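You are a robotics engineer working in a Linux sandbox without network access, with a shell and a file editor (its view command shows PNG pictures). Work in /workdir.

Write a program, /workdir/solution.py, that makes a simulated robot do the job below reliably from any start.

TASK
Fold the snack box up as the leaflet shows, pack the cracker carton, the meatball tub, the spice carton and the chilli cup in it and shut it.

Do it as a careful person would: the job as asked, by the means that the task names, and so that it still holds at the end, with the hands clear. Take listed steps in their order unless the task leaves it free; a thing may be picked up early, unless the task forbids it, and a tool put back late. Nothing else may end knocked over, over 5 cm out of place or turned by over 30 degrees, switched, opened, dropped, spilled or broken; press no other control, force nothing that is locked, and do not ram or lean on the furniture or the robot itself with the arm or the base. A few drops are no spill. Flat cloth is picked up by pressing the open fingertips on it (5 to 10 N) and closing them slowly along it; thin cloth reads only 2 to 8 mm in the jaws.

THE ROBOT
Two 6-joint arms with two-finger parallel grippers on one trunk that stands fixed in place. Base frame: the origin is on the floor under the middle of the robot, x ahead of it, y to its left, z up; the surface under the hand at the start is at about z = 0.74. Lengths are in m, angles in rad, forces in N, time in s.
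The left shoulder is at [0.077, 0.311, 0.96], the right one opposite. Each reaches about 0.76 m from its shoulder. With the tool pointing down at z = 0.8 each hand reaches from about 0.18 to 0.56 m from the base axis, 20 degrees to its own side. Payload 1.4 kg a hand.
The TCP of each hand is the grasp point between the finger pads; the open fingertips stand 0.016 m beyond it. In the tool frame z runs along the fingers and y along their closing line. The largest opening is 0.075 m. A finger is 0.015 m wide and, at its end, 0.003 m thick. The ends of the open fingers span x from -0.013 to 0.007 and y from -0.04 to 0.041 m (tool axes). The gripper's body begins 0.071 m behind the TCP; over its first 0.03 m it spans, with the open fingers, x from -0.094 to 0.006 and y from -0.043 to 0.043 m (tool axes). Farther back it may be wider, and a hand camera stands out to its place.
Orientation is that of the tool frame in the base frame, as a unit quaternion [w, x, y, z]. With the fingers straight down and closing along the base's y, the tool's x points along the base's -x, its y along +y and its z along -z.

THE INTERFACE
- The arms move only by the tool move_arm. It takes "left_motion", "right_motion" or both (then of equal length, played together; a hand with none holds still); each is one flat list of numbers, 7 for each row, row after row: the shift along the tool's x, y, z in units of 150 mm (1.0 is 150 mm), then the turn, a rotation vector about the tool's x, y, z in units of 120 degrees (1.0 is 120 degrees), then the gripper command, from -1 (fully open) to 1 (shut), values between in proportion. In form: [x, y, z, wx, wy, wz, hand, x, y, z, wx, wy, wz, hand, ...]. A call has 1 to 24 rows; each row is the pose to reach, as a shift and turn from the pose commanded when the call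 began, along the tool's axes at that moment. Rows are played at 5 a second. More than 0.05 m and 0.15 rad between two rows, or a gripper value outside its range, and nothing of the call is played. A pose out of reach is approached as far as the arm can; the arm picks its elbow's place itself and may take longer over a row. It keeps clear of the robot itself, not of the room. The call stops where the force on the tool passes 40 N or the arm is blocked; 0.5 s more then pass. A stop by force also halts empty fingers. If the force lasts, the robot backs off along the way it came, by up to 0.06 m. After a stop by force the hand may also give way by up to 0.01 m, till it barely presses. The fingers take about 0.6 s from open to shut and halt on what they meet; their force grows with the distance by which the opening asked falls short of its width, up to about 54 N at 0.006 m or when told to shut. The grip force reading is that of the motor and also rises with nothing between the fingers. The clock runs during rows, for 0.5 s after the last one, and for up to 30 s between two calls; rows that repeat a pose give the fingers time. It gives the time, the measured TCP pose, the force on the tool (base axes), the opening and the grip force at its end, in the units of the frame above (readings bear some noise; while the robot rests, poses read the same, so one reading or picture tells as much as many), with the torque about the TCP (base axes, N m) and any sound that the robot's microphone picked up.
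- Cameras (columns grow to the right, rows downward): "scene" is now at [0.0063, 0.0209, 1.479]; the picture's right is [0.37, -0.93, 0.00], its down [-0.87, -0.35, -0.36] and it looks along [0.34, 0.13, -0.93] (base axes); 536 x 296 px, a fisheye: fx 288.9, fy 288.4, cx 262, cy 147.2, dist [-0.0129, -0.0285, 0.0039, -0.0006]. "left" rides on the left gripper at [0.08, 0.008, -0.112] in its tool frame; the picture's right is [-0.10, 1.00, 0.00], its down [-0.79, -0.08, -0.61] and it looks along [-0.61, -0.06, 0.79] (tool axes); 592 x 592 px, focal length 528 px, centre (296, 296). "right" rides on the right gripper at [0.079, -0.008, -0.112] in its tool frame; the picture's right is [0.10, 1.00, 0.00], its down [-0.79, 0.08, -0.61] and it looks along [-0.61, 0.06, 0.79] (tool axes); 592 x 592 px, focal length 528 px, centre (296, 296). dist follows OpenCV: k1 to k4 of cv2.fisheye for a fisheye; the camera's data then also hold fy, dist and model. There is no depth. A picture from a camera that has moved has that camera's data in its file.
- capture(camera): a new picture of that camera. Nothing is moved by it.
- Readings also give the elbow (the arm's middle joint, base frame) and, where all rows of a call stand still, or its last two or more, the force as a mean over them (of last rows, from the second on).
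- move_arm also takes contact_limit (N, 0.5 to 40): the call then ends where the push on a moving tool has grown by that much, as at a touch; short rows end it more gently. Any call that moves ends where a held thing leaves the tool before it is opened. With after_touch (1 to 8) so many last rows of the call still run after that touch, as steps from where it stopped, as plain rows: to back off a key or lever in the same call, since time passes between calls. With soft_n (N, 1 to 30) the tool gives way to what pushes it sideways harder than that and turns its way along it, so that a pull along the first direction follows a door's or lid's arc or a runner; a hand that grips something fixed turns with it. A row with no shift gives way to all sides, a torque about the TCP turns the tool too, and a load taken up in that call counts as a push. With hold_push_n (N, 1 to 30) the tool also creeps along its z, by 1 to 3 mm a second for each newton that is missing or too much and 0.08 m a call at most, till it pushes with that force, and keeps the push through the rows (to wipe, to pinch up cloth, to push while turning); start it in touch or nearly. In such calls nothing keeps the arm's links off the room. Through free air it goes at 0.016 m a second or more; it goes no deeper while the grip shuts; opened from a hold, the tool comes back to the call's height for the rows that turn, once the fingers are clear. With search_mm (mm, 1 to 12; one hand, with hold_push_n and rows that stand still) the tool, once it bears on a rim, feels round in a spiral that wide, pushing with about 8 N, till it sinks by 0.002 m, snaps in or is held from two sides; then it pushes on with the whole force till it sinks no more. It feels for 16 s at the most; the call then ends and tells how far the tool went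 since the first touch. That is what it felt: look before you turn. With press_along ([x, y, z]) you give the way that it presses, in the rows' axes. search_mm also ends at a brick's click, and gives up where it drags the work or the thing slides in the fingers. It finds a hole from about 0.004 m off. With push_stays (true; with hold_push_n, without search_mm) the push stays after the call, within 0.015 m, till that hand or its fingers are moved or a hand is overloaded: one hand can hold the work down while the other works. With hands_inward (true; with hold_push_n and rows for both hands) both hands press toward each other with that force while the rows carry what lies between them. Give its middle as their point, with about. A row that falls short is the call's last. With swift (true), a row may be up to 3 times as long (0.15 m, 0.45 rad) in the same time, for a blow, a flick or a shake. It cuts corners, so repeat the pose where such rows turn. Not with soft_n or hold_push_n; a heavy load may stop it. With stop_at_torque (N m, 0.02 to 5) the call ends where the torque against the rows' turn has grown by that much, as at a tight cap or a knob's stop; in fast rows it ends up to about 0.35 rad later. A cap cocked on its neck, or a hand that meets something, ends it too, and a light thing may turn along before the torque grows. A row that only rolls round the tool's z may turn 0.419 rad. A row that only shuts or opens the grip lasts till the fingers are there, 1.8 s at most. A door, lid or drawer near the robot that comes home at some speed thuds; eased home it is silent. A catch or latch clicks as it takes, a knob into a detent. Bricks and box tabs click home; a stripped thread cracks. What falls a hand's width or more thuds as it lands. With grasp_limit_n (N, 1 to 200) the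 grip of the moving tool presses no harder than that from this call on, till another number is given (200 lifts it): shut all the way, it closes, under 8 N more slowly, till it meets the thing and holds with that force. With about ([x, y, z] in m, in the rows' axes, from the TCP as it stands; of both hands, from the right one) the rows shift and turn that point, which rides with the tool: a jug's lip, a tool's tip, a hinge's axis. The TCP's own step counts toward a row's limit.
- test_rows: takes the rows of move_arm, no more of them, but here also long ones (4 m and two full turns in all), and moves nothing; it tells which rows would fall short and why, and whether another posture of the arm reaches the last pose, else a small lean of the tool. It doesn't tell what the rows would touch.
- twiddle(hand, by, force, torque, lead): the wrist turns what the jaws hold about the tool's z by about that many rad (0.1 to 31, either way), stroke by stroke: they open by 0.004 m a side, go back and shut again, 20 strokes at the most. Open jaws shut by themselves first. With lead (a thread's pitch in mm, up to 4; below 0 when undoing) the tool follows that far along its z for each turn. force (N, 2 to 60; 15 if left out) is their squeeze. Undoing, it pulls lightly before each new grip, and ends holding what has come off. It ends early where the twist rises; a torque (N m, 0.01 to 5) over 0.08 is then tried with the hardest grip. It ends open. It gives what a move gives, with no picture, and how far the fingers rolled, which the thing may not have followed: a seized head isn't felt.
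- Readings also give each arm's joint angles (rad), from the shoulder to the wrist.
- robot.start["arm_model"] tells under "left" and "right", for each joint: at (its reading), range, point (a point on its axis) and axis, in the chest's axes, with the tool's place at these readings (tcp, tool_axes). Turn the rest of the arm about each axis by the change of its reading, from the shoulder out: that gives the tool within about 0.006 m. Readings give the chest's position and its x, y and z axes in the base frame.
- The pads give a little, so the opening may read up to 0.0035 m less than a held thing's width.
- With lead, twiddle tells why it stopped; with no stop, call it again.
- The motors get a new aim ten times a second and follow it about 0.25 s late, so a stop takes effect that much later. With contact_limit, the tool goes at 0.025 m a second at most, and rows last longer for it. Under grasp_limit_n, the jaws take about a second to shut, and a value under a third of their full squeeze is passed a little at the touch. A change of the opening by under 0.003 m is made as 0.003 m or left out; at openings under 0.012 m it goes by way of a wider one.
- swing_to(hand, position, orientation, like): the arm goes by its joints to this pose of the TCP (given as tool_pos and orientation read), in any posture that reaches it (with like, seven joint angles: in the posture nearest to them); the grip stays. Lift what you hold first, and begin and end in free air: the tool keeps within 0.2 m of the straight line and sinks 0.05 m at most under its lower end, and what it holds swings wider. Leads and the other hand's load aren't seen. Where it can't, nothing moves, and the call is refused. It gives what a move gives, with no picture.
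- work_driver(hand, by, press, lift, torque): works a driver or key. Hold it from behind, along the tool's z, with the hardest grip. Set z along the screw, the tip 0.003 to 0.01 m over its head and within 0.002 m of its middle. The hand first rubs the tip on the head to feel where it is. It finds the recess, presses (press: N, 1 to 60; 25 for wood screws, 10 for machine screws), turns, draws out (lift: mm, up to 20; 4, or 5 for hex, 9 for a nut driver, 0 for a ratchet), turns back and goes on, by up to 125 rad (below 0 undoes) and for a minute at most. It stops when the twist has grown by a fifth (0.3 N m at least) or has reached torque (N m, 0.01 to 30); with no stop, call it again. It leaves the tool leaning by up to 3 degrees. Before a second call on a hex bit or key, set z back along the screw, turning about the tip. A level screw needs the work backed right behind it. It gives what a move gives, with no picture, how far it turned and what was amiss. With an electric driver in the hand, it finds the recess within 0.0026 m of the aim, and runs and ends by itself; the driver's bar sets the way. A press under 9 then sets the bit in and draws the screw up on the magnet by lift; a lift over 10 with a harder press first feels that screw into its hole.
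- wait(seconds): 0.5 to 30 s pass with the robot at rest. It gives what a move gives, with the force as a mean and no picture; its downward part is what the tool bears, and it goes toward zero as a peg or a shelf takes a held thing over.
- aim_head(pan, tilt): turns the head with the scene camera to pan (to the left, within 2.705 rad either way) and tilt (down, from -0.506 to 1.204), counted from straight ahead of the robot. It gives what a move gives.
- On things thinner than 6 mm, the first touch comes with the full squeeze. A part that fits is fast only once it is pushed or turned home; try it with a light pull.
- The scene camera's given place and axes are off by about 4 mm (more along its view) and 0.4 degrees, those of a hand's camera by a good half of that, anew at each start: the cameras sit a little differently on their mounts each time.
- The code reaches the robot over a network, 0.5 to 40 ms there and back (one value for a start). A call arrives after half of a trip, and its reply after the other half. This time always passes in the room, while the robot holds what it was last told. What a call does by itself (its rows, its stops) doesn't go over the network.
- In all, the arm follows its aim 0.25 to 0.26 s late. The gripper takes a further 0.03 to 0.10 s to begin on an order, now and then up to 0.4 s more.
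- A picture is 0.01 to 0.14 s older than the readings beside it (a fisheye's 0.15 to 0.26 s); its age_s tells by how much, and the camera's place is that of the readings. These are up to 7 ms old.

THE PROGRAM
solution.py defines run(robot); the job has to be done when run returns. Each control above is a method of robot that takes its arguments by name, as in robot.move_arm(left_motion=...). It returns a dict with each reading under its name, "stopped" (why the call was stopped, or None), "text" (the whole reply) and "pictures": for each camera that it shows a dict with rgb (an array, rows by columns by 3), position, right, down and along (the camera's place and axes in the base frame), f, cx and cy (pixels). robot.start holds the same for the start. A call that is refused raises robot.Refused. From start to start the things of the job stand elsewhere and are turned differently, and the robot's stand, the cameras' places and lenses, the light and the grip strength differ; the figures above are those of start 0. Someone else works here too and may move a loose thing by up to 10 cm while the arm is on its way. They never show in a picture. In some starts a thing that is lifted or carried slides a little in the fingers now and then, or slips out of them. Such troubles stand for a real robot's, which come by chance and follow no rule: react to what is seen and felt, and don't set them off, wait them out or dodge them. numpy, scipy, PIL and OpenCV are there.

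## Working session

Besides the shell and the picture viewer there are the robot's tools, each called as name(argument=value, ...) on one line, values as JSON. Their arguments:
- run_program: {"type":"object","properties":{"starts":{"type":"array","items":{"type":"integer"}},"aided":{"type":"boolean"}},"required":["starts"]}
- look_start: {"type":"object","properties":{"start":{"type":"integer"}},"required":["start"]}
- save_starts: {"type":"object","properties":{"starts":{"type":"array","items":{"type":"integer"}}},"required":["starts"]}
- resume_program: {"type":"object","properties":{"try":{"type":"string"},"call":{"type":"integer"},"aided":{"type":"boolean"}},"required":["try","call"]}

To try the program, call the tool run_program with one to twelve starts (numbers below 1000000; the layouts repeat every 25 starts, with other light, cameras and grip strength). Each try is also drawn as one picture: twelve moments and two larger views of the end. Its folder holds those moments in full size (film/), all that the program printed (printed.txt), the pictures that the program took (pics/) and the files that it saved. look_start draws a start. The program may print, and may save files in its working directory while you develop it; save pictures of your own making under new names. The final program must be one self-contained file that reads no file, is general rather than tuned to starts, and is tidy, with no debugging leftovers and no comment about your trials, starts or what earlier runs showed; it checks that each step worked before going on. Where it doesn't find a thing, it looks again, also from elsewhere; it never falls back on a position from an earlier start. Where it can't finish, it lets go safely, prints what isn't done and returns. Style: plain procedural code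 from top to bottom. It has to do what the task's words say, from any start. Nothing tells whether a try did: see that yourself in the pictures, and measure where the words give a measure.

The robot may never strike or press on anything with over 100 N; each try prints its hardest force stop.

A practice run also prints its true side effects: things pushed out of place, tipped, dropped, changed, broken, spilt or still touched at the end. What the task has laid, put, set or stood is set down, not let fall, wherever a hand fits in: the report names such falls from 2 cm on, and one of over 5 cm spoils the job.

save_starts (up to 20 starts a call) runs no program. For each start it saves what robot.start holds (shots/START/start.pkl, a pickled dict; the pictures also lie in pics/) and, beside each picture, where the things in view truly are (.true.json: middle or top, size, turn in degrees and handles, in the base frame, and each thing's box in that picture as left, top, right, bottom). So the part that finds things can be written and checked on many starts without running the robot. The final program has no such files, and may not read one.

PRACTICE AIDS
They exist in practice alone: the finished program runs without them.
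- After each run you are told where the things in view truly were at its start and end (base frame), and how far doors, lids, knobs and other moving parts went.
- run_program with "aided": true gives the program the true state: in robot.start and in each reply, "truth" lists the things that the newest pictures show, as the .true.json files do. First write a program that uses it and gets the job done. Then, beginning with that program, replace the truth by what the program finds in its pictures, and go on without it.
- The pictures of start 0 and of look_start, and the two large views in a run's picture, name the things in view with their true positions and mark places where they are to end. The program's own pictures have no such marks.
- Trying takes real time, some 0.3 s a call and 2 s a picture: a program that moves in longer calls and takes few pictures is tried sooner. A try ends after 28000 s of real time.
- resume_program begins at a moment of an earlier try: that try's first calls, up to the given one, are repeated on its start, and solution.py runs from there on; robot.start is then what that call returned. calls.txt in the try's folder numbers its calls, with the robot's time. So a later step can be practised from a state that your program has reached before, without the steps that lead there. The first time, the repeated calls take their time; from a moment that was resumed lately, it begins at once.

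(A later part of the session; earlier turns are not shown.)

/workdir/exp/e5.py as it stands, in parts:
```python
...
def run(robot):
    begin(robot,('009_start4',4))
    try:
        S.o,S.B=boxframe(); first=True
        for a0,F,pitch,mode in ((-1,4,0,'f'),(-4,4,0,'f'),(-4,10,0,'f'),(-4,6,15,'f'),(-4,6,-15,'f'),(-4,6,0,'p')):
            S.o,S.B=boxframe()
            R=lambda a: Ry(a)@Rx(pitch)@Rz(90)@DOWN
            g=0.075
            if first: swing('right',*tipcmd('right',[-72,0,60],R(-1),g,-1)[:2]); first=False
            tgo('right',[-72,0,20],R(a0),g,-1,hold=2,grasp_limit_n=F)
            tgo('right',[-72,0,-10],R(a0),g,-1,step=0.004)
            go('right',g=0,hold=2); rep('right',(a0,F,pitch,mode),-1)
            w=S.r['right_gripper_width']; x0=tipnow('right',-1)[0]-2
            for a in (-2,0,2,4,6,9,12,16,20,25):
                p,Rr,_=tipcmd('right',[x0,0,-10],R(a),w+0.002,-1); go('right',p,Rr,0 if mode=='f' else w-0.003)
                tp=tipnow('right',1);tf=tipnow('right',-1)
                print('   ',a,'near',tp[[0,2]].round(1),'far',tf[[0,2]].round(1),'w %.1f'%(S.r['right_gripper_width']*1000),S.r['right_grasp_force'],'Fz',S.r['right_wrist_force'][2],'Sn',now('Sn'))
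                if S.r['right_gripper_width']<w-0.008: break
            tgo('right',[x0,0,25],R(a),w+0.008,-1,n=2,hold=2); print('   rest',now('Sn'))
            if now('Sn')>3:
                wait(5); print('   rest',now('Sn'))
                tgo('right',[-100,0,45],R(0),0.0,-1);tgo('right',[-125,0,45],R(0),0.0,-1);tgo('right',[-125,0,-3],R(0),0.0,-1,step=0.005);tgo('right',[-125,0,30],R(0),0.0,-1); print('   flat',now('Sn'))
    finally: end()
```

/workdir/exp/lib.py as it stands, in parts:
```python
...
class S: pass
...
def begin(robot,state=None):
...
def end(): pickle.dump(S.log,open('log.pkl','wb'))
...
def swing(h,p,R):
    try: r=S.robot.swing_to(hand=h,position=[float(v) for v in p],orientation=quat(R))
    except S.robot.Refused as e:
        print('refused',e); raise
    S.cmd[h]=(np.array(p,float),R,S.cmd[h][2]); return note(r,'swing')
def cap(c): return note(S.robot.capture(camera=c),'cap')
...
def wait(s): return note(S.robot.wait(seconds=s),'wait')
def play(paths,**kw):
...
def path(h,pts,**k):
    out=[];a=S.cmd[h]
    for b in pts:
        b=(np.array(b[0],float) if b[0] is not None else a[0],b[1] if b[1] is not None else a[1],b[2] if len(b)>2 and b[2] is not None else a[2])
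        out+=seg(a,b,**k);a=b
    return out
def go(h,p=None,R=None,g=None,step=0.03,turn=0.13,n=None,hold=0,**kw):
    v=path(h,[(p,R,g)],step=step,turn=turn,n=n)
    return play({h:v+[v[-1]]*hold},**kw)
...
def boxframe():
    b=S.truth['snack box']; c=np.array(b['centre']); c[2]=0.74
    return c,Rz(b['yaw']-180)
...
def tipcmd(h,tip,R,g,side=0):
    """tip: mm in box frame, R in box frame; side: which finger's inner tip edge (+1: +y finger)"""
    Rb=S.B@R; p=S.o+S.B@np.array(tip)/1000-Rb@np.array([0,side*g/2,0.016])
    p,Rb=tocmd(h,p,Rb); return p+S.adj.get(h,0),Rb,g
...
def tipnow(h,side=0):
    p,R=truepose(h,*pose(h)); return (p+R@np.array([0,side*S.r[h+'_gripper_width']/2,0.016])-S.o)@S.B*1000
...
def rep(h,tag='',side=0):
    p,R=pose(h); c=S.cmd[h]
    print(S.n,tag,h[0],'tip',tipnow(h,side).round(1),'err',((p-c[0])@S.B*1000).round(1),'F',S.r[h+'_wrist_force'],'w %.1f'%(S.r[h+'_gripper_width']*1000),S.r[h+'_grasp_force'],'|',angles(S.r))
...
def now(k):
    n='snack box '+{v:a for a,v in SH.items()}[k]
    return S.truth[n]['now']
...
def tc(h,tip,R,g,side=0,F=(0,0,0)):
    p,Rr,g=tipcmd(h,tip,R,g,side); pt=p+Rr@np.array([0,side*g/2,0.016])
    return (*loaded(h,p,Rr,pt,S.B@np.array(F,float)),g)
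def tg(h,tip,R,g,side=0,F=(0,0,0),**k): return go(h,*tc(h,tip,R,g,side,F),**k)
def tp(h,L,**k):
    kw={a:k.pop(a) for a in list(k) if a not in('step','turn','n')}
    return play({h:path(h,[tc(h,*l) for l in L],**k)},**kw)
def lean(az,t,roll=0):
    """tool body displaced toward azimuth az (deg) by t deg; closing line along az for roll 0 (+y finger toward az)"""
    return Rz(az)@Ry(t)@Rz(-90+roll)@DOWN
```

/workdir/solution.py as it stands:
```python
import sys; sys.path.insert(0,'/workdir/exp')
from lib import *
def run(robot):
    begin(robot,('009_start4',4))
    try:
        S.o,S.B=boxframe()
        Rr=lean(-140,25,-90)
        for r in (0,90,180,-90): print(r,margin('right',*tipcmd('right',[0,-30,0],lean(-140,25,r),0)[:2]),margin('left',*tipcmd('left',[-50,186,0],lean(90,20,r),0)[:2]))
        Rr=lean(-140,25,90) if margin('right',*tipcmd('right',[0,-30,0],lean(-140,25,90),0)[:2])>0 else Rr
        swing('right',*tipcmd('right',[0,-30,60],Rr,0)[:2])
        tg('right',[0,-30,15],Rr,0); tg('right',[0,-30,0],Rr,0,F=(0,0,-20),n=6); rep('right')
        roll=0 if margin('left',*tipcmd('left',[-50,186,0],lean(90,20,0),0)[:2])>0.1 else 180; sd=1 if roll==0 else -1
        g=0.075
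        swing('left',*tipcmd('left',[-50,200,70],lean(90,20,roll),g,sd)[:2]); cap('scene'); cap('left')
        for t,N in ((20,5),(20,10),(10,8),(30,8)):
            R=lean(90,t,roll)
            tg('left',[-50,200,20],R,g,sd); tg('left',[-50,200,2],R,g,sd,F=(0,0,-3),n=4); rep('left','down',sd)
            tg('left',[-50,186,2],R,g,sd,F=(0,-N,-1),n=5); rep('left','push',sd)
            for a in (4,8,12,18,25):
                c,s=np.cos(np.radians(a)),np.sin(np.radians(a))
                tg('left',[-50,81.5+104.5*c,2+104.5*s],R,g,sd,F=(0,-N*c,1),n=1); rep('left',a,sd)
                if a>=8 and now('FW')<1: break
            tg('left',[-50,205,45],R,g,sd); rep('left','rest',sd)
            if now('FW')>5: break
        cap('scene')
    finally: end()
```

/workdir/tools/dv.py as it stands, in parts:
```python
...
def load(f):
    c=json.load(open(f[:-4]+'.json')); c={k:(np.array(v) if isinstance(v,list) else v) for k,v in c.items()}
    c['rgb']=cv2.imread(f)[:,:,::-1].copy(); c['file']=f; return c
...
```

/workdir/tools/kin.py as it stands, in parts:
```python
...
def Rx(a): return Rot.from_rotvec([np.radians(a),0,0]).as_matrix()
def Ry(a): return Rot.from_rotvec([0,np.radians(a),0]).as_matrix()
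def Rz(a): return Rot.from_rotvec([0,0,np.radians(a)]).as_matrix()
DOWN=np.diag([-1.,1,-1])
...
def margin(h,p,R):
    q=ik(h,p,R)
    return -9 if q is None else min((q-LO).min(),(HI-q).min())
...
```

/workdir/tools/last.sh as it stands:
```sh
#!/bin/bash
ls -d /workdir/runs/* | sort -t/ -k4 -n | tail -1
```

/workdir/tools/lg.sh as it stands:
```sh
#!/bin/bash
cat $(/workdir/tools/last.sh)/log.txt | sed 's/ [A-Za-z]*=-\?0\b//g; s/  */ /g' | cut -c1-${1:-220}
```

```bash
cd /workdir; tools/lg.sh 200
```

```text
0 0.11053911898834978 1.2215172490684514
90 -0.46613841930190425 -0.16508909228430158
180 0.6558241977502366 -0.24927768704860132
-90 0.6886678173502552 1.1874493641065789
7 r tip [-19.9 -34.5 -0.7] err [59.4 17.1 36.3] F [-2.5, -2.0, 26.6] w 0.0 40.1 | box [0.392, -0.187, 0.741] -180.0 t0
12 down l tip [-52.9 203.4 1.9] err [ 1.3 -2.7 7.9] F [-3.5, 1.5, 5.2] w 74.8 0.1 | box [0.392, -0.187, 0.741] -180.0 t0
13 push l tip [-42.9 157.6 13.6] err [0.2 2.5 2.1] F [-5.6, 6.2, 2.7] w 75.0 0.0 | box [0.392, -0.187, 0.741] -180.0 t0
14 4 l tip [-42.8 156.3 15.7] err [-1.6 5.1 -9.4] F [-1.5, 1.1, -0.8] w 75.0 0.1 | box [0.392, -0.187, 0.741] -180.0 t0
15 8 l tip [-42.8 155.3 22.5] err [-1.5 4.6 -9.5] F [0.7, 0.0, -3.2] w 75.0 0.0 | box [0.392, -0.187, 0.741] -180.0 t0
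16 rest l tip [-50.1 202.3 41.2] err [-0.1 -2.7 -3.7] F [4.3, -4.1, -0.7] w 75.0 0.0 | box [0.392, -0.187, 0.741] -180.0 t0
18 down l tip [-52.2 203.4 2. ] err [ 1.8 -2.6 8. ] F [-2.6, 3.6, 5.4] w 74.8 0.0 | box [0.392, -0.187, 0.741] -180.0 t0
19 push l tip [-36.4 125.4 28.4] err [0.1 2.7 1.5] F [-5.0, 5.1, 1.9] w 75.0 0.1 | box [0.392, -0.187, 0.741] -180.0 t0
20 4 l tip [-37.4 122.9 32.2] err [-2.2 3.6 -8.7] F [-0.5, 0.6, -2.5] w 75.0 0.0 | box [0.392, -0.187, 0.741] -180.0 t0
21 8 l tip [-36.5 122.3 37.2] err [ -0.9 3.2 -10.4] F [1.9, -2.5, -3.4] w 75.0 0.3 | box [0.392, -0.187, 0.741] -180.0 t0
22 rest l tip [-51.5 203.6 41.4] err [-1.2 -1.3 -3.5] F [4.5, -5.3, -2.6] w 75.0 0.0 | box [0.392, -0.187, 0.741] -180.0 t0
24 down l tip [-51.4 202.9 2. ] err [ 1.6 -1. 7.4] F [-1.6, 1.3, 3.0] w 74.8 0.1 | box [0.392, -0.187, 0.741] -180.0 t0
25 push l tip [-48.4 181.7 3.2] err [ -7.7 49. -18.9] F [-5.4, 14.1, 2.2] w 75.0 0.1 | box [0.392, -0.187, 0.741] -180.0 t0
26 4 l tip [-48. 181.6 7.5] err [ -8.3 51.1 -28. ] F [2.4, 6.2, -1.7] w 75.0 0.3 | FW=1 box [0.392, -0.187, 0.741] -180.0 t0
27 8 l tip [-48. 181.3 10. ] err [ -7.9 50.8 -32.3] F [0.7, 8.0, -2.6] w 75.0 0.2 | FW=2 WT=1 IW=1 box [0.392, -0.187, 0.741] -180.0 t0
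28 12 l tip [-47.9 180.2 18.5] err [ -7.4 50.1 -30.4] F [0.8, 7.8, -2.1] w 75.0 0.2 | FW=4 WT=4 IW=4 box [0.392, -0.187, 0.741] -180.0 t0
29 18 l tip [-42.1 132.1 44.2] err [-3.4 5.8 -8.3] F [-0.1, 0.3, -1.4] w 75.0 0.1 | WT=1 IW=1 box [0.392, -0.187, 0.741] -180.0 t0
30 rest l tip [-51.3 203.1 40.1] err [-1.2 -2. -5. ] F [-1.8, 0.5, -0.4] w 75.0 0.0 | WT=1 IW=1 box [0.392, -0.187, 0.741] -180.0 t0
32 down l tip [-53.3 203.1 2.4] err [ 1.5 -4.3 9.4] F [-2.6, 2.1, 4.7] w 74.8 0.0 | WT=1 IW=1 box [0.392, -0.187, 0.741] -180.0 t0
33 push l tip [-39.4 146.4 24.8] err [1.2 3.2 1.8] F [0.9, -0.3, 0.5] w 75.0 0.0 | WT=1 IW=1 box [0.392, -0.187, 0.741] -180.0 t0
34 4 l tip [-39.7 142.8 27.7] err [-1. 3.9 -9.9] F [0.4, 0.8, -1.3] w 75.0 0.0 | WT=1 IW=1 box [0.392, -0.187, 0.741] -180.0 t0
35 8 l tip [-38.7 142. 35.5] err [ 0.2 3.6 -8.9] F [3.4, -1.9, -3.7] w 75.0 0.2 | WT=1 IW=1 box [0.392, -0.187, 0.741] -180.0 t0
36 rest l tip [-51.7 201.9 41.5] err [-1.7 -2.9 -3.4] F [3.4, -2.3, -2.0] w 75.0 0.0 | WT=1 IW=1 box [0.392, -0.187, 0.741] -180.0 t0
```

```bash
cd /workdir; cat > exp/e9.py <<'EOF'
import sys; sys.path.insert(0,'/workdir/exp')
from lib import *
def run(robot):
    begin(robot,('009_start4',4))
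    try:
        S.o,S.B=boxframe(); first=True; h='right'
        for N,Fd,amax,hold in ((6,14,7,15),(8,16,14,15),(12,20,22,0),(15,22,32,0),(15,22,45,0)):
            S.o,S.B=boxframe()
            R=lambda a: Ry(a)@Rx(0)@Rz(90)@DOWN
            g=0.075
            if first: swing(h,*tipcmd(h,[-72,0,60],R(-1),g,-1)[:2]); first=False
            tg(h,[-74,0,20],R(-2),g,-1,hold=1,grasp_limit_n=N)
            tg(h,[-74,0,2],R(-2),g,-1,F=(0,0,-Fd),n=6); rep(h,'down',-1)
            go(h,g=0,hold=2); rep(h,(N,Fd),-1)
            w=S.r['right_gripper_width']; x0=tipnow(h,-1)[0]; x1=x0
            for a in np.linspace(0,amax,5)[1:]:
                p,Rr,_=tc(h,[x0,0,2],R(a),w+0.002,-1,F=(0,0,-Fd)); go(h,p,Rr,0)
                tn=tipnow(h,1);tf=tipnow(h,-1)
                print('   ',a,'near',tn[[0,2]].round(1),'far',tf[[0,2]].round(1),'w %.1f'%(S.r['right_gripper_width']*1000),S.r['right_grasp_force'],'Fz',S.r['right_wrist_force'][2],'Sn',now('Sn'))
                if S.r['right_gripper_width']<w-0.012: break
            for k in range(hold//5): wait(5); print('   hold',now('Sn'),S.r['right_gripper_width'])
            tg(h,[x0+5,0,25],R(a),0.075,-1,n=5,hold=2); print('   rest',now('Sn'))
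            wait(8); print('   rest',now('Sn'))
        cap('scene')
    finally: end()
EOF
cp exp/e9.py solution.py
```

```text
(no output)
```

resume_program(try="runs/009_start4", call=4, aided=true)

```text
start 4: the program ran to its end; ended at 149 s after 47 calls; force stops 0; side effects: none; picture: runs/018_start4/film.png
truly, at the start (base frame, m): snack box middle [0.392, -0.187, 0.741], turned -180.0 degrees; cracker carton middle [0.344, 0.103, 0.761], turned 144.0 degrees; snack box inside top [0.392, -0.189, 0.743], turned -180.0 degrees; meatball tub middle [0.513, 0.233, 0.762], turned 144.0 degrees; spice carton middle [0.437, 0.128, 0.76], turned 144.0 degrees; chilli cup middle [0.414, 0.225, 0.761], turned 144.0 degrees; snack box right front ear middle [0.275, -0.08, 0.741], turned to -0.0 degrees (shut 90.0, open 0.0); snack box right side middle [0.275, -0.187, 0.741], turned to 0.0 degrees (shut 90.0, open 0.0); goods board middle [0.426, 0.173, 0.746], turned 144.0 degrees; snack box front wall middle [0.391, -0.081, 0.741], turned to -0.0 degrees (shut 90.0, open 0.0); snack box wall top middle [0.391, -0.053, 0.741], turned to -0.0 degrees (shut 90.0, open 0.0); snack box inner wall middle [0.391, -0.025, 0.741], turned to -0.0 degrees (shut 90.0, open 0.0); snack box right back ear middle [0.276, -0.293, 0.741], turned to 0.0 degrees (shut 90.0, open 0.0); snack box back wall middle [0.392, -0.293, 0.741], turned to -0.0 degrees (shut 90.0, open 0.0); snack box left front ear middle [0.507, -0.079, 0.741], turned to -0.0 degrees (shut 90.0, open 0.0); snack box left side middle [0.508, -0.186, 0.741], turned to 0.0 degrees (shut 90.0, open 0.0)
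truly, at the end (base frame, m): snack box middle [0.382, -0.181, 0.742], turned 173.0 degrees; cracker carton middle [0.344, 0.103, 0.761], turned 144.0 degrees; meatball tub middle [0.513, 0.233, 0.762], turned 144.0 degrees; spice carton middle [0.437, 0.128, 0.76], turned 144.0 degrees; chilli cup middle [0.414, 0.225, 0.761], turned 144.0 degrees; snack box right side middle [0.267, -0.168, 0.742], turned to 0.0 degrees (shut 90.0, open 0.0); snack box right back ear middle [0.254, -0.273, 0.742], turned to 0.2 degrees (shut 90.0, open 0.0); snack box right front ear middle [0.28, -0.061, 0.742], turned to 0.1 degrees (shut 90.0, open 0.0); snack box back wall middle [0.369, -0.287, 0.742], turned to -0.0 degrees (shut 90.0, open 0.0); snack box front wall middle [0.395, -0.076, 0.742], turned to 0.0 degrees (shut 90.0, open 0.0); snack box wall top middle [0.398, -0.048, 0.742], turned to 0.0 degrees (shut 90.0, open 0.0); snack box right lid wing middle [0.252, -0.378, 0.742], turned to 0.0 degrees (shut 90.0, open 0.0); snack box inner wall middle [0.401, -0.021, 0.742], turned to 0.0 degrees (shut 90.0, open 0.0); snack box lid middle [0.357, -0.387, 0.741], turned to 0.0 degrees (shut 90.0, open 0.0); snack box left side middle [0.497, -0.195, 0.742], turned to 0.0 degrees (shut 90.0, open 0.0); snack box left back ear middle [0.485, -0.3, 0.742], turned to 0.0 degrees (shut 90.0, open 0.0)
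truly, parts that move: snack box right front ear turns from 90 (shut) to 0 (open) degrees: -0 at the start, -0 to 0.1 on the way, 0.1 at the end; snack box right side turns from 90 (shut) to 0 (open) degrees: 0 at the start, 0 to 0.2 on the way, 0 at the end; snack box front wall turns from 90 (shut) to 0 (open) degrees: -0 at the start, -0 to 0.1 on the way, 0 at the end; snack box wall top turns from 90 (shut) to 0 (open) degrees: -0 at the start, -0 to -0 on the way, 0 at the end; snack box inner wall turns from 90 (shut) to 0 (open) degrees: -0 at the start, -0 to -0 on the way, 0 at the end; snack box right back ear turns from 90 (shut) to 0 (open) degrees: 0 at the start, 0 to 0.2 on the way, 0.2 at the end; snack box back wall turns from 90 (shut) to 0 (open) degrees: -0 at the start, -0 to -0 on the way, -0 at the end; snack box left front ear turns from 90 (shut) to 0 (open) degrees: -0 at the start, -0 to -0 on the way, -0 at the end
```

```bash
cd /workdir; tools/lg.sh 200
```

```text
7 down r tip [-90.1 -2.4 1.5] err [18.4 5.2 16.5] F [-2.2, -1.6, 16.9] w 74.8 0.0 | box [0.392, -0.187, 0.741] -180.0 t0
8 (6, 14) r tip [-95. -1.7 1.7] err [25.5 6. 15.9] F [-0.5, 1.9, 14.2] w 49.9 8.9 | box [0.389, -0.186, 0.741] -180.0 t0
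 1.75 near [-136. 2.7] far [-99. 2.1] w 37.0 0.8 Fz 11.9 Sn 0.0
 hold -0.0 0.0
 hold -0.0 0.0
 hold -0.0 0.0
 rest 0.0
 rest 0.0
16 down r tip [-91.6 -1.6 1.6] err [21.5 7. 17.9] F [-2.1, -0.4, 20.5] w 74.5 0.0 | box [0.384, -0.185, 0.741] -179.0 t0
17 (8, 16) r tip [-97. -1. 1.5] err [28.9 7.7 16.9] F [0.0, 0.8, 18.1] w 47.9 11.4 | box [0.382, -0.184, 0.741] -179.0 t0
 3.5 near [-134.8 3.3] far [-100.9 1.9] w 34.0 1.0 Fz 13.3 Sn 0.0
 hold -0.0 0.0004
 hold -0.0 0.0004
 hold -0.0 0.0004
 rest 0.0
 rest 0.0
 >> 25 right hand out of reach, approached as far as the arm can: row 5 (row 5: the arm would meet the robot's body; short by 0.004 m and 0.017 rad)
25 down r tip [-93.1 -3.8 2.1] err [27. 7.7 20.5] F [-1.1, -0.3, 15.1] w 74.8 0.2 | box [0.373, -0.184, 0.741] 180.0 t0
26 (12, 20) r tip [-122.4 0.4 2.5] err [34.7 11.7 19.8] F [1.0, -0.2, 11.4] w 0.0 25.1 | box [0.366, -0.185, 0.741] 179.0 t0
 5.5 near [-119.8 2.6] far [-119.8 2.6] w 0.0 25.6 Fz 9.6 Sn -0.0
 11.0 near [-118.9 2.5] far [-118.9 2.5] w 0.0 25.8 Fz 11.4 Sn -0.0
 16.5 near [-118.1 2.3] far [-118.1 2.3] w 0.0 25.7 Fz 11.3 Sn -0.0
 22.0 near [-117.3 2. ] far [-117.3 2. ] w 0.0 26.1 Fz 12.9 Sn -0.0
 rest -0.0
 rest -0.0
 >> 34 right hand out of reach, approached as far as the arm can: row 6 (row 6: the arm would meet the robot's body; short by 0.01 m and 0.035 rad)
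34 down r tip [-95.8 -4.2 2.7] err [26.9 9.1 22.4] F [-0.1, 1.2, 7.6] w 74.5 0.0 | box [0.369, -0.186, 0.741] 178.0 t0
35 (15, 22) r tip [-125. -1.2 2.9] err [34.5 12. 21.1] F [1.8, 1.1, 4.9] w 0.0 11.3 | box [0.354, -0.185, 0.742] 178.0 t0
 8.0 near [-121.9 3.3] far [-121.9 3.3] w 0.0 11.9 Fz 4.6 Sn -0.0
 16.0 near [-117. 3.] far [-117. 3.] w 0.0 11.3 Fz 6.0 Sn -0.0
 24.0 near [-111.8 2.6] far [-111.8 2.6] w 0.0 11.9 Fz 8.0 Sn -0.0
 32.0 near [-108.2 1.5] far [-108.2 1.5] w 0.0 11.2 Fz 11.3 Sn -0.0
 rest 0.0
 rest 0.0
43 down r tip [-96.8 -4.6 2.8] err [24.7 10. 23.4] F [-1.4, -0.6, 11.3] w 74.5 0.0 | box [0.373, -0.183, 0.741] 176.0 t0
44 (15, 22) r tip [-123.8 -1.7 3.1] err [34.6 12.6 22.3] F [1.0, 0.4, 5.2] w 0.0 17.5 | box [0.358, -0.182, 0.741] 176.0 t0
 11.25 near [-120.2 3.3] far [-120.2 3.3] w 0.0 17.4 Fz 4.3 Sn -0.0
 22.5 near [-110.2 2.8] far [-110.2 2.8] w 0.0 17.3 Fz 6.9 Sn 0.0
 33.75 near [-106.5 1.5] far [-106.5 1.5] w 0.0 17.4 Fz 11.0 Sn -0.0
 45.0 near [-105. 0.2] far [-105. 0.2] w 0.0 17.0 Fz 15.2 Sn 0.0
 rest 0.0
 rest 0.0
```

```bash
cd /workdir; cat > exp/e9.py <<'EOF'
import sys; sys.path.insert(0,'/workdir/exp')
from lib import *
def run(robot):
    begin(robot,('009_start4',4))
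    try:
        S.o,S.B=boxframe(); first=True; h='right'
        roll=max((0,180),key=lambda r:margin(h,*tipcmd(h,[72,-30,2],lean(0,-10,r),0)[:2])); sd=-1 if roll==0 else 1
        R=lambda a: lean(0,-a,roll)
        for N,Fd,amax,hold in ((6,12,7,15),(8,14,14,15),(12,18,22,0),(12,18,32,0),(12,18,45,0)):
            S.o,S.B=boxframe()
            g=0.075
            if first: swing(h,*tipcmd(h,[72,-30,60],R(-1),g,sd)[:2]); first=False
            tg(h,[72,-30,20],R(-1),g,sd,hold=1,grasp_limit_n=N)
            tg(h,[72,-30,-5],R(-1),g,sd,n=4); rep(h,'touch',sd); x0=tipnow(h,sd)[0]
            tg(h,[x0,-30,0],R(-1),g,sd,F=(0,0,-Fd),n=4); rep(h,'down',sd)
            go(h,g=0,hold=2); rep(h,(N,Fd),sd)
            w=S.r['right_gripper_width']; x0=tipnow(h,sd)[0]; x1=x0
            if w<0.04: break
            for a in np.linspace(0,amax,5)[1:]:
                p,Rr,_=tc(h,[x0,-30,0],R(a),w+0.002,sd,F=(0,0,-Fd)); go(h,p,Rr,0)
                tn=tipnow(h,-sd);tf=tipnow(h,sd)
                print('   ',a,'out',tn[[0,2]].round(1),'in',tf[[0,2]].round(1),'w %.1f'%(S.r['right_gripper_width']*1000),S.r['right_grasp_force'],'Fz',S.r['right_wrist_force'][2],'Sf',now('Sf'))
                if S.r['right_gripper_width']<w-0.012: break
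            else:
                for k in range(hold//5): wait(5); print('   hold',now('Sf'),S.r['right_gripper_width'])
            p,Rr,_=tc(h,[x0,-30,0],R(a),w,sd); go(h,p,Rr,w+0.01)
            tg(h,[x0-5,-30,25],R(a),0.075,sd,n=3,hold=1); print('   rest',now('Sf'))
            wait(8); print('   rest',now('Sf'))
        cap('scene')
    finally: end()
EOF
cp exp/e9.py solution.py
```

```text
(no output)
```

resume_program(try="runs/009_start4", call=4, aided=true)

```text
start 4: the program ran to its end; ended at 124 s after 47 calls; force stops 0; side effects: none; picture: runs/019_start4/film.png
truly, at the start (base frame, m): snack box middle [0.392, -0.187, 0.741], turned -180.0 degrees; cracker carton middle [0.344, 0.103, 0.761], turned 144.0 degrees; snack box inside top [0.392, -0.189, 0.743], turned -180.0 degrees; meatball tub middle [0.513, 0.233, 0.762], turned 144.0 degrees; spice carton middle [0.437, 0.128, 0.76], turned 144.0 degrees; chilli cup middle [0.414, 0.225, 0.761], turned 144.0 degrees; snack box right front ear middle [0.275, -0.08, 0.741], turned to -0.0 degrees (shut 90.0, open 0.0); snack box right side middle [0.275, -0.187, 0.741], turned to 0.0 degrees (shut 90.0, open 0.0); goods board middle [0.426, 0.173, 0.746], turned 144.0 degrees; snack box front wall middle [0.391, -0.081, 0.741], turned to -0.0 degrees (shut 90.0, open 0.0); snack box wall top middle [0.391, -0.053, 0.741], turned to -0.0 degrees (shut 90.0, open 0.0); snack box inner wall middle [0.391, -0.025, 0.741], turned to -0.0 degrees (shut 90.0, open 0.0); snack box right back ear middle [0.276, -0.293, 0.741], turned to 0.0 degrees (shut 90.0, open 0.0); snack box back wall middle [0.392, -0.293, 0.741], turned to -0.0 degrees (shut 90.0, open 0.0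); snack box left front ear middle [0.507, -0.079, 0.741], turned to -0.0 degrees (shut 90.0, open 0.0); snack box left side middle [0.508, -0.186, 0.741], turned to 0.0 degrees (shut 90.0, open 0.0)
truly, at the end (base frame, m): snack box middle [0.398, -0.187, 0.742], turned 180.0 degrees; cracker carton middle [0.344, 0.103, 0.761], turned 144.0 degrees; snack box inside top [0.398, -0.188, 0.743], turned 180.0 degrees; meatball tub middle [0.513, 0.233, 0.762], turned 144.0 degrees; spice carton middle [0.437, 0.128, 0.76], turned 144.0 degrees; chilli cup middle [0.414, 0.225, 0.761], turned 144.0 degrees; snack box left side middle [0.514, -0.187, 0.742], turned to 0.0 degrees (shut 90.0, open 0.0); snack box left back ear middle [0.514, -0.293, 0.742], turned to 0.0 degrees (shut 90.0, open 0.0); snack box back wall middle [0.398, -0.293, 0.742], turned to -0.0 degrees (shut 90.0, open 0.0); snack box left front ear middle [0.514, -0.08, 0.742], turned to 0.0 degrees (shut 90.0, open 0.0); snack box front wall middle [0.398, -0.08, 0.742], turned to 0.0 degrees (shut 90.0, open 0.0); snack box left lid wing middle [0.503, -0.397, 0.742], turned to 0.0 degrees (shut 90.0, open 0.0); snack box wall top middle [0.398, -0.053, 0.742], turned to 0.0 degrees (shut 90.0, open 0.0); snack box leaflet middle [0.692, -0.283, 0.873], turned -102.0 degrees; snack box lid middle [0.397, -0.394, 0.741], turned to 0.0 degrees (shut 90.0, open 0.0); snack box inner wall middle [0.398, -0.025, 0.742], turned to 0.0 degrees (shut 90.0, open 0.0)
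truly, parts that move: snack box right front ear turns from 90 (shut) to 0 (open) degrees: -0 at the start, -0 to -0 on the way, -0 at the end; snack box right side turns from 90 (shut) to 0 (open) degrees: 0 at the start, 0 to 0 on the way, 0 at the end; snack box front wall turns from 90 (shut) to 0 (open) degrees: -0 at the start, -0 to -0 on the way, 0 at the end; snack box wall top turns from 90 (shut) to 0 (open) degrees: -0 at the start, -0 to -0 on the way, 0 at the end; snack box inner wall turns from 90 (shut) to 0 (open) degrees: -0 at the start, -0 to -0 on the way, 0 at the end; snack box right back ear turns from 90 (shut) to 0 (open) degrees: 0 at the start, 0 to 0 on the way, 0 at the end; snack box back wall turns from 90 (shut) to 0 (open) degrees: -0 at the start, -0 to -0 on the way, -0 at the end; snack box left front ear turns from 90 (shut) to 0 (open) degrees: -0 at the start, -0 to -0 on the way, 0 at the end
```

```bash
cd /workdir; tools/lg.sh 200
```

```text
7 touch r tip [ 75.4 -27.4 2. ] err [3.3 2.2 7.7] F [1.5, 1.2, 3.6] w 75.0 0.1 | box [0.392, -0.187, 0.741] -180.0 t0
8 down r tip [ 74.6 -26.4 -0.2] err [13.7 0.6 33.4] F [-4.1, 0.7, 11.7] w 75.0 0.1 | box [0.392, -0.187, 0.741] -180.0 t0
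9 (6, 12) r tip [ 76.7 -26.3 0.1] err [10.7 0.7 33. ] F [-0.3, 0.1, 12.7] w 64.5 5.4 | box [0.393, -0.187, 0.741] -180.0 t0
 1.75 out [140.5 1.5] in [76.2 0.4] w 64.3 4.9 Fz 11.2 Sf 3.5
 3.5 out [140.2 3.5] in [76. 0.6] w 64.3 4.7 Fz 11.4 Sf 5.9
 5.25 out [124.2 3.1] in [79.2 0.4] w 45.1 0.1 Fz 12.6 Sf 0.3
 rest 0.3
 rest 0.3
17 touch r tip [ 74.3 -28.9 2. ] err [1.7 1.2 7.5] F [-3.1, 0.2, 3.0] w 74.1 0.7 | box [0.394, -0.187, 0.741] -180.0 t0
18 down r tip [ 74.1 -27.9 -0.6] err [16.5 -1.1 38.4] F [-4.2, -0.6, 13.4] w 74.1 0.0 | box [0.394, -0.187, 0.741] -180.0 t0
19 (8, 14) r tip [ 76.6 -27.8 -0.5] err [14.1 -1. 38. ] F [-2.2, -0.6, 13.1] w 64.0 5.9 | box [0.394, -0.187, 0.741] -180.0 t0
 3.5 out [139.2 3. ] in [75.7 -0.1] w 63.6 12.9 Fz 15.3 Sf 6.5
 7.0 out [128.1 4.7] in [77.9 -0. ] w 50.4 0.2 Fz 13.1 Sf 0.5
 rest 0.5
 rest 0.5
26 touch r tip [ 73.9 -30.1 2.5] err [ 1.4 -0. 7.9] F [-4.4, -1.5, 3.4] w 74.2 0.9 | box [0.393, -0.187, 0.741] -180.0 t0
27 down r tip [ 73.2 -28.7 -1.3] err [21.5 -2.5 48.2] F [0.4, -0.7, 17.8] w 74.2 0.0 | box [0.393, -0.187, 0.741] -180.0 t0
28 (12, 18) r tip [ 74.2 -28.6 -1.3] err [18.9 -2.4 47.4] F [-2.0, 0.7, 17.8] w 66.8 8.7 | box [0.394, -0.187, 0.741] -180.0 t0
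 5.5 out [138.7 4.2] in [72.5 -0.8] w 66.3 14.6 Fz 17.5 Sf 9.1
 11.0 out [125.4 7.4] in [73.2 -0.8] w 52.9 0.0 Fz 18.1 Sf 0.1
 rest 0.1
 rest 0.1
35 touch r tip [ 75.3 -28. 2.3] err [3. 2. 8.3] F [-3.4, -0.2, 3.9] w 74.8 0.1 | box [0.395, -0.187, 0.741] -180.0 t0
36 down r tip [ 74.6 -27. -1.3] err [21.9 -1. 49.2] F [-2.5, 0.3, 17.5] w 74.8 0.0 | box [0.395, -0.187, 0.741] -180.0 t0
37 (12, 18) r tip [ 76.2 -26.8 -1.3] err [18.6 -0.8 48.1] F [0.5, 0.7, 16.7] w 64.6 8.2 | box [0.395, -0.187, 0.741] -180.0 t0
 8.0 out [137.4 6.2] in [73.8 -1. ] w 64.0 13.7 Fz 17.9 Sf 11.6
 16.0 out [117.4 9.1] in [74.9 -1. ] w 43.7 0.1 Fz 18.2 Sf 0.1
 rest 0.1
 rest 0.1
44 touch r tip [ 75.2 -29. 2. ] err [2.9 1. 7.8] F [-1.1, 0.5, 2.1] w 74.7 0.0 | box [0.396, -0.187, 0.741] 180.0 t0
45 down r tip [ 74.6 -27.9 -1.3] err [22. -1.7 49.1] F [0.2, 0.5, 16.9] w 74.5 0.1 | box [0.396, -0.187, 0.741] 180.0 t0
46 (12, 18) r tip [ 75.7 -27.6 -1.4] err [18.7 -1.6 48.3] F [-1.2, -0.1, 17.0] w 65.3 13.7 | box [0.397, -0.187, 0.741] 180.0 t0
 11.25 out [120.4 5.9] in [75.1 -1.1] w 45.9 0.0 Fz 19.2 Sf 0.0
 rest 0.0
 rest 0.0
```

```bash
cd /workdir; cat > exp/e9.py <<'EOF'
import sys; sys.path.insert(0,'/workdir/exp')
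from lib import *
def run(robot):
    begin(robot,('009_start4',4))
    try:
        S.o,S.B=boxframe(); first=True; h='right'
        roll=max((0,180),key=lambda r:margin(h,*tipcmd(h,[72,-30,2],lean(0,-10,r),0)[:2])); sd=-1 if roll==0 else 1
        R=lambda a: lean(0,-a,roll)
        for N,Fd,amax,n,hold in ((10,16,4,1,20),(10,16,15,2,0),(10,16,24,3,0),(15,20,32,4,0),(15,20,40,5,0),(15,20,40,5,0)):
            S.o,S.B=boxframe()
            g=0.075
            if first: swing(h,*tipcmd(h,[72,-30,60],R(-1),g,sd)[:2]); first=False
            tg(h,[76,-30,20],R(-1),g,sd,hold=1,grasp_limit_n=N)
            tg(h,[76,-30,-5],R(-1),g,sd,n=4); x0=tipnow(h,sd)[0]
            tg(h,[x0,-30,0],R(-1),g,sd,F=(0,0,-Fd),n=4); x0=tipnow(h,sd)[0]
            L=91.5+49.7*np.cos(np.radians(now('Sf')))-x0
            gg=(L-9)/1000
            go(h,g=gg,hold=2); rep(h,(N,Fd,amax,n),sd)
            w=S.r['right_gripper_width']; x0=tipnow(h,sd)[0]; x1=x0
            if w<0.04: break
            play({h:[(*tc(h,[x0,-30,0],R(a),w+0.002,sd,F=(0,0,-Fd))[:2],gg) for a in np.linspace(-1,amax,n+1)[1:]]}); a=amax
            tn=tipnow(h,-sd);tf=tipnow(h,sd)
            print('   ',a,'out',tn[[0,2]].round(1),'in',tf[[0,2]].round(1),'w %.1f'%(S.r['right_gripper_width']*1000),S.r['right_grasp_force'],'Fz',S.r['right_wrist_force'][2],'Sf',now('Sf'))
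            for k in range(hold//2): wait(2); print('   hold',now('Sf'),S.r['right_gripper_width'],S.r['right_grasp_force'],end='')
            go(h,g=0.075,hold=1)
            tg(h,[x0-2,-30,25],R(a),0.075,sd,n=3,hold=1); print('   rest',now('Sf'))
            wait(8); print('   rest',now('Sf'))
        cap('scene')
    finally: end()
EOF
cp exp/e9.py solution.py
```

```text
(no output)
```

resume_program(try="runs/009_start4", call=4, aided=true)

```text
start 4: the program crashed; ended at 135 s after 50 calls; force stops 0; side effects: snack box is still touched; picture: runs/020_start4/film.png
truly, at the start (base frame, m): snack box middle [0.392, -0.187, 0.741], turned -180.0 degrees; cracker carton middle [0.344, 0.103, 0.761], turned 144.0 degrees; snack box inside top [0.392, -0.189, 0.743], turned -180.0 degrees; meatball tub middle [0.513, 0.233, 0.762], turned 144.0 degrees; spice carton middle [0.437, 0.128, 0.76], turned 144.0 degrees; chilli cup middle [0.414, 0.225, 0.761], turned 144.0 degrees; snack box right front ear middle [0.275, -0.08, 0.741], turned to -0.0 degrees (shut 90.0, open 0.0); snack box right side middle [0.275, -0.187, 0.741], turned to 0.0 degrees (shut 90.0, open 0.0); goods board middle [0.426, 0.173, 0.746], turned 144.0 degrees; snack box front wall middle [0.391, -0.081, 0.741], turned to -0.0 degrees (shut 90.0, open 0.0); snack box wall top middle [0.391, -0.053, 0.741], turned to -0.0 degrees (shut 90.0, open 0.0); snack box inner wall middle [0.391, -0.025, 0.741], turned to -0.0 degrees (shut 90.0, open 0.0); snack box right back ear middle [0.276, -0.293, 0.741], turned to 0.0 degrees (shut 90.0, open 0.0); snack box back wall middle [0.392, -0.293, 0.741], turned to -0.0 degrees (shut 90.0, open 0.0); snack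 box left front ear middle [0.507, -0.079, 0.741], turned to -0.0 degrees (shut 90.0, open 0.0); snack box left side middle [0.508, -0.186, 0.741], turned to 0.0 degrees (shut 90.0, open 0.0)
truly, at the end (base frame, m): snack box middle [0.382, -0.19, 0.741], turned -180.0 degrees; cracker carton middle [0.344, 0.103, 0.761], turned 144.0 degrees; snack box inside top [0.382, -0.192, 0.743], turned -180.0 degrees; meatball tub middle [0.513, 0.233, 0.762], turned 144.0 degrees; spice carton middle [0.437, 0.128, 0.76], turned 144.0 degrees; chilli cup middle [0.414, 0.225, 0.761], turned 144.0 degrees; snack box left side middle [0.497, -0.19, 0.751], turned to 22.0 degrees (shut 90.0, open 0.0); snack box left back ear middle [0.497, -0.296, 0.751], turned to 0.0 degrees (shut 90.0, open 0.0); snack box back wall middle [0.383, -0.296, 0.742], turned to 0.1 degrees (shut 90.0, open 0.0); snack box left front ear middle [0.496, -0.082, 0.751], turned to 0.0 degrees (shut 90.0, open 0.0); snack box front wall middle [0.382, -0.084, 0.742], turned to 0.0 degrees (shut 90.0, open 0.0); snack box wall top middle [0.382, -0.056, 0.742], turned to -0.0 degrees (shut 90.0, open 0.0); snack box lid middle [0.383, -0.397, 0.742], turned to -0.1 degrees (shut 90.0, open 0.0); snack box leaflet middle [0.692, -0.283, 0.873], turned -102.0 degrees; snack box inner wall middle [0.382, -0.029, 0.742], turned to -0.0 degrees (shut 90.0, open 0.0); snack box right side middle [0.266, -0.19, 0.742], turned to 0.0 degrees (shut 90.0, open 0.0)
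truly, parts that move: snack box right front ear turns from 90 (shut) to 0 (open) degrees: -0 at the start, -0 to -0 on the way, -0 at the end; snack box right side turns from 90 (shut) to 0 (open) degrees: 0 at the start, 0 to 0 on the way, 0 at the end; snack box front wall turns from 90 (shut) to 0 (open) degrees: -0 at the start, -0 to -0 on the way, 0 at the end; snack box wall top turns from 90 (shut) to 0 (open) degrees: -0 at the start, -0 to -0 on the way, -0 at the end; snack box inner wall turns from 90 (shut) to 0 (open) degrees: -0 at the start, -0 to -0 on the way, -0 at the end; snack box right back ear turns from 90 (shut) to 0 (open) degrees: 0 at the start, 0 to 0 on the way, 0 at the end; snack box back wall turns from 90 (shut) to 0 (open) degrees: -0 at the start, -0 to 0.1 on the way, 0.1 at the end; snack box left front ear turns from 90 (shut) to 0 (open) degrees: -0 at the start, -0 to -0 on the way, 0 at the end
Traceback (most recent call last):
  File "solution.py", line 26, in run
    tg(h,[x0-2,-30,25],R(a),0.075,sd,n=3,hold=1); print('   rest',now('Sf'))
    ~~^^^^^^^^^^^^^^^^^^^^^^^^^^^^^^^^^^^^^^^^^^
  File "/workdir/exp/lib.py", line 117, in tg
    def tg(h,tip,R,g,side=0,F=(0,0,0),**k): return go(h,*tc(h,tip,R,g,side,F),**k)
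                                                   ~~^^^^^^^^^^^^^^^^^^^^^^^^^^^^^
  File "/workdir/exp/lib.py", line 68, in go
    return play({h:v+[v[-1]]*hold},**kw)
  File "/workdir/exp/lib.py", line 48, in play
    r=S.robot.move_arm(**a,**kw); S.cmd.update(last); note(r,'move')
Refused: row 1 steps farther than a row can; nothing moved
```

```bash
cd /workdir; tools/lg.sh 400
```

```text
9 (10, 16, 4, 1) r tip [ 79.6 -26.1 -0.8] err [14.6 0.1 42.9] F [1.9, 0.9, 15.6] w 61.5 5.9 | box [0.393, -0.187, 0.741] -180.0 t0
 4 out [138.4 2.9] in [79.7 -0.6] w 58.8 7.5 Fz 15.8 Sf 6.9
 hold 6.9 0.0588 6.9 hold 6.9 0.0588 6.8 hold 6.9 0.0587 7.1 hold 6.9 0.0587 7.2 hold 6.9 0.0587 7.0 hold 6.9 0.0587 7.0 hold 6.9 0.0587 6.1 hold 6.9 0.0587 6.6 hold 6.9 0.0587 6.4 hold 6.9 0.0587 7.1 rest 0.2
 rest 0.2
27 (10, 16, 15, 2) r tip [ 81. -26.7 -0.5] err [14.7 -0.1 43.2] F [3.0, 1.1, 14.8] w 61.1 7.7 | box [0.392, -0.187, 0.741] -180.0 t0
 15 out [130.3 11.9] in [78.1 -0.3] w 53.6 0.1 Fz 16.8 Sf 0.1
 rest 0.1
 rest 0.1
35 (10, 16, 24, 3) r tip [ 80.6 -27.4 -0.9] err [15. -1.1 42.4] F [1.8, 2.3, 15.2] w 61.2 9.1 | box [0.391, -0.188, 0.741] -180.0 t0
 24 out [127.8 19.7] in [76.3 -0.8] w 55.4 0.2 Fz 17.9 Sf 0.1
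 rest 0.1
 rest 0.1
43 (15, 20, 32, 4) r tip [ 80. -27.9 -1.7] err [19.6 -2.3 51.9] F [-0.9, 1.1, 19.2] w 61.2 14.3 | box [0.389, -0.189, 0.741] 180.0 t0
 32 out [116.9 21.5] in [70.9 -3.7] w 52.5 0.0 Fz 21.1 Sf 5.6
 rest 5.6
 rest 5.6
51 (15, 20, 40, 5) r tip [ 80.2 -27.9 -1.8] err [19.1 -2.4 51. ] F [0.3, 0.7, 19.6] w 60.4 14.0 | Sf=6 box [0.385, -0.19, 0.741] 180.0 t0
 40 out [113.9 27.4] in [71.9 -4.1] w 52.5 1.5 Fz 20.2 Sf 49.4
```

```bash
cd /workdir; tail -5 runs/020_start4/calls.txt; cat > exp/e10.py <<'EOF'
import sys; sys.path.insert(0,'/workdir/exp')
from lib import *
def run(robot):
    begin(robot,('020_start4',53))
    try:
        S.o,S.B=boxframe(); h='right'
        roll=max((0,180),key=lambda r:margin(h,*tipcmd(h,[72,-30,2],lean(0,-10,r),0)[:2])); sd=-1 if roll==0 else 1
        R=lambda a: lean(0,-a,roll); g=0.075
        tg(h,[70,-30,40],R(40),g,sd); print('rest',now('Sf')); tg(h,[80,-30,40],R(5),g,sd)
        for amax in (-20,0,20,40,55,68):
            S.o,S.B=boxframe(); a0=min(amax,5)
            tg(h,[80,-30,60],R(5),g,sd,grasp_limit_n=25)
            tg(h,[80,-30,20],R(5),g,sd,hold=1)
            tg(h,[80,-30,-5],R(5),g,sd,n=4); x0=tipnow(h,sd)[0]
            tg(h,[x0,-30,0],R(5),g,sd,F=(0,0,-12),n=3); x0=tipnow(h,sd)[0]
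            tp(h,[([x0,-30,0],R(5),w,sd,(0,0,-12)) for w in np.linspace(0.07,0.03 if amax<0 else 0.012,8)],n=1); rep(h,'pinched',sd)
            if amax>=0:
                tp(h,[([88,-30,6],R(5),0,sd)]*4,n=1); rep(h,'shut',sd)
                tp(h,[([91.5-10*np.sin(np.radians(a)),-30,10*np.cos(np.radians(a))],R(a),0,0,(0,0,-3)) for a in np.linspace(5,amax,8)]); rep(h,'tilted',sd)
                cap('scene')
                tp(h,[([91.5-10*np.sin(np.radians(a)),-30,10*np.cos(np.radians(a))],R(a),0,0) for a in np.linspace(amax,-5,8)]); rep(h,'back',sd)
            tg(h,[80,-30,8],R(-5),g,sd,n=4,hold=1)
            tg(h,[80,-30,60],R(-5),g,sd); print('   rest',now('Sf'))
        wait(20); print('   rest',now('Sf'))
        cap('scene')
    finally: end()
EOF
cp exp/e10.py solution.py; python3 -c "
import pickle
for e in pickle.load(open('runs/020_start4/log.pkl','rb'))[-3:]: print(e['n'],e['kind'],e.get('time_s'))"
```

```text
49 124.8 s move_arm
50 126.2 s move_arm
51 132.1 s move_arm
52 134.2 s move_arm
53 135.3 s move_arm
51 move 132.1
52 move 134.2
53 move 135.3
```

resume_program(try="runs/020_start4", call=53, aided=true)

```text
start 4: the program ran to its end; ended at 251 s after 66 calls; force stops 0; side effects: none; picture: runs/021_start4/film.png
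truly, at the start (base frame, m): snack box middle [0.392, -0.187, 0.741], turned -180.0 degrees; cracker carton middle [0.344, 0.103, 0.761], turned 144.0 degrees; snack box inside top [0.392, -0.189, 0.743], turned -180.0 degrees; meatball tub middle [0.513, 0.233, 0.762], turned 144.0 degrees; spice carton middle [0.437, 0.128, 0.76], turned 144.0 degrees; chilli cup middle [0.414, 0.225, 0.761], turned 144.0 degrees; snack box right front ear middle [0.275, -0.08, 0.741], turned to -0.0 degrees (shut 90.0, open 0.0); snack box right side middle [0.275, -0.187, 0.741], turned to 0.0 degrees (shut 90.0, open 0.0); goods board middle [0.426, 0.173, 0.746], turned 144.0 degrees; snack box front wall middle [0.391, -0.081, 0.741], turned to -0.0 degrees (shut 90.0, open 0.0); snack box wall top middle [0.391, -0.053, 0.741], turned to -0.0 degrees (shut 90.0, open 0.0); snack box inner wall middle [0.391, -0.025, 0.741], turned to -0.0 degrees (shut 90.0, open 0.0); snack box right back ear middle [0.276, -0.293, 0.741], turned to 0.0 degrees (shut 90.0, open 0.0); snack box back wall middle [0.392, -0.293, 0.741], turned to -0.0 degrees (shut 90.0, open 0.0); snack box left front ear middle [0.507, -0.079, 0.741], turned to -0.0 degrees (shut 90.0, open 0.0); snack box left side middle [0.508, -0.186, 0.741], turned to 0.0 degrees (shut 90.0, open 0.0)
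truly, at the end (base frame, m): snack box middle [0.286, -0.204, 0.742], turned -177.0 degrees; cracker carton middle [0.344, 0.103, 0.761], turned 144.0 degrees; snack box inside top [0.286, -0.206, 0.743], turned -177.0 degrees; meatball tub middle [0.513, 0.233, 0.762], turned 144.0 degrees; spice carton middle [0.437, 0.128, 0.76], turned 144.0 degrees; chilli cup middle [0.414, 0.225, 0.761], turned 144.0 degrees; snack box left side middle [0.386, -0.2, 0.765], turned to 69.2 degrees (shut 90.0, open 0.0); snack box left back ear middle [0.391, -0.306, 0.764], turned to -1.2 degrees (shut 90.0, open 0.0); snack box left front ear middle [0.382, -0.093, 0.764], turned to -1.1 degrees (shut 90.0, open 0.0); snack box back wall middle [0.291, -0.311, 0.742], turned to -0.0 degrees (shut 90.0, open 0.0); snack box front wall middle [0.281, -0.098, 0.742], turned to -0.0 degrees (shut 90.0, open 0.0); snack box left lid wing middle [0.401, -0.41, 0.742], turned to 0.1 degrees (shut 90.0, open 0.0); snack box wall top middle [0.28, -0.07, 0.742], turned to -0.0 degrees (shut 90.0, open 0.0); snack box lid middle [0.295, -0.412, 0.741], turned to 0.0 degrees (shut 90.0, open 0.0); snack box inner wall middle [0.279, -0.043, 0.742], turned to 0.0 degrees (shut 90.0, open 0.0); snack box right side middle [0.17, -0.21, 0.742], turned to 0.0 degrees (shut 90.0, open 0.0)
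truly, parts that move: snack box right front ear turns from 90 (shut) to 0 (open) degrees: -0 at the start, -0 to -0 on the way, -0 at the end; snack box right side turns from 90 (shut) to 0 (open) degrees: 0 at the start, 0 to 0 on the way, 0 at the end; snack box front wall turns from 90 (shut) to 0 (open) degrees: -0 at the start, -0 to 0.1 on the way, -0 at the end; snack box wall top turns from 90 (shut) to 0 (open) degrees: -0 at the start, -0 to -0 on the way, -0 at the end; snack box inner wall turns from 90 (shut) to 0 (open) degrees: -0 at the start, -0 to -0 on the way, 0 at the end; snack box right back ear turns from 90 (shut) to 0 (open) degrees: 0 at the start, 0 to 0 on the way, 0 at the end; snack box back wall turns from 90 (shut) to 0 (open) degrees: -0 at the start, -0.1 to 0.6 on the way, -0 at the end; snack box left front ear turns from 90 (shut) to 0 (open) degrees: -0 at the start, -3.3 to -0 on the way, -1.1 at the end
```

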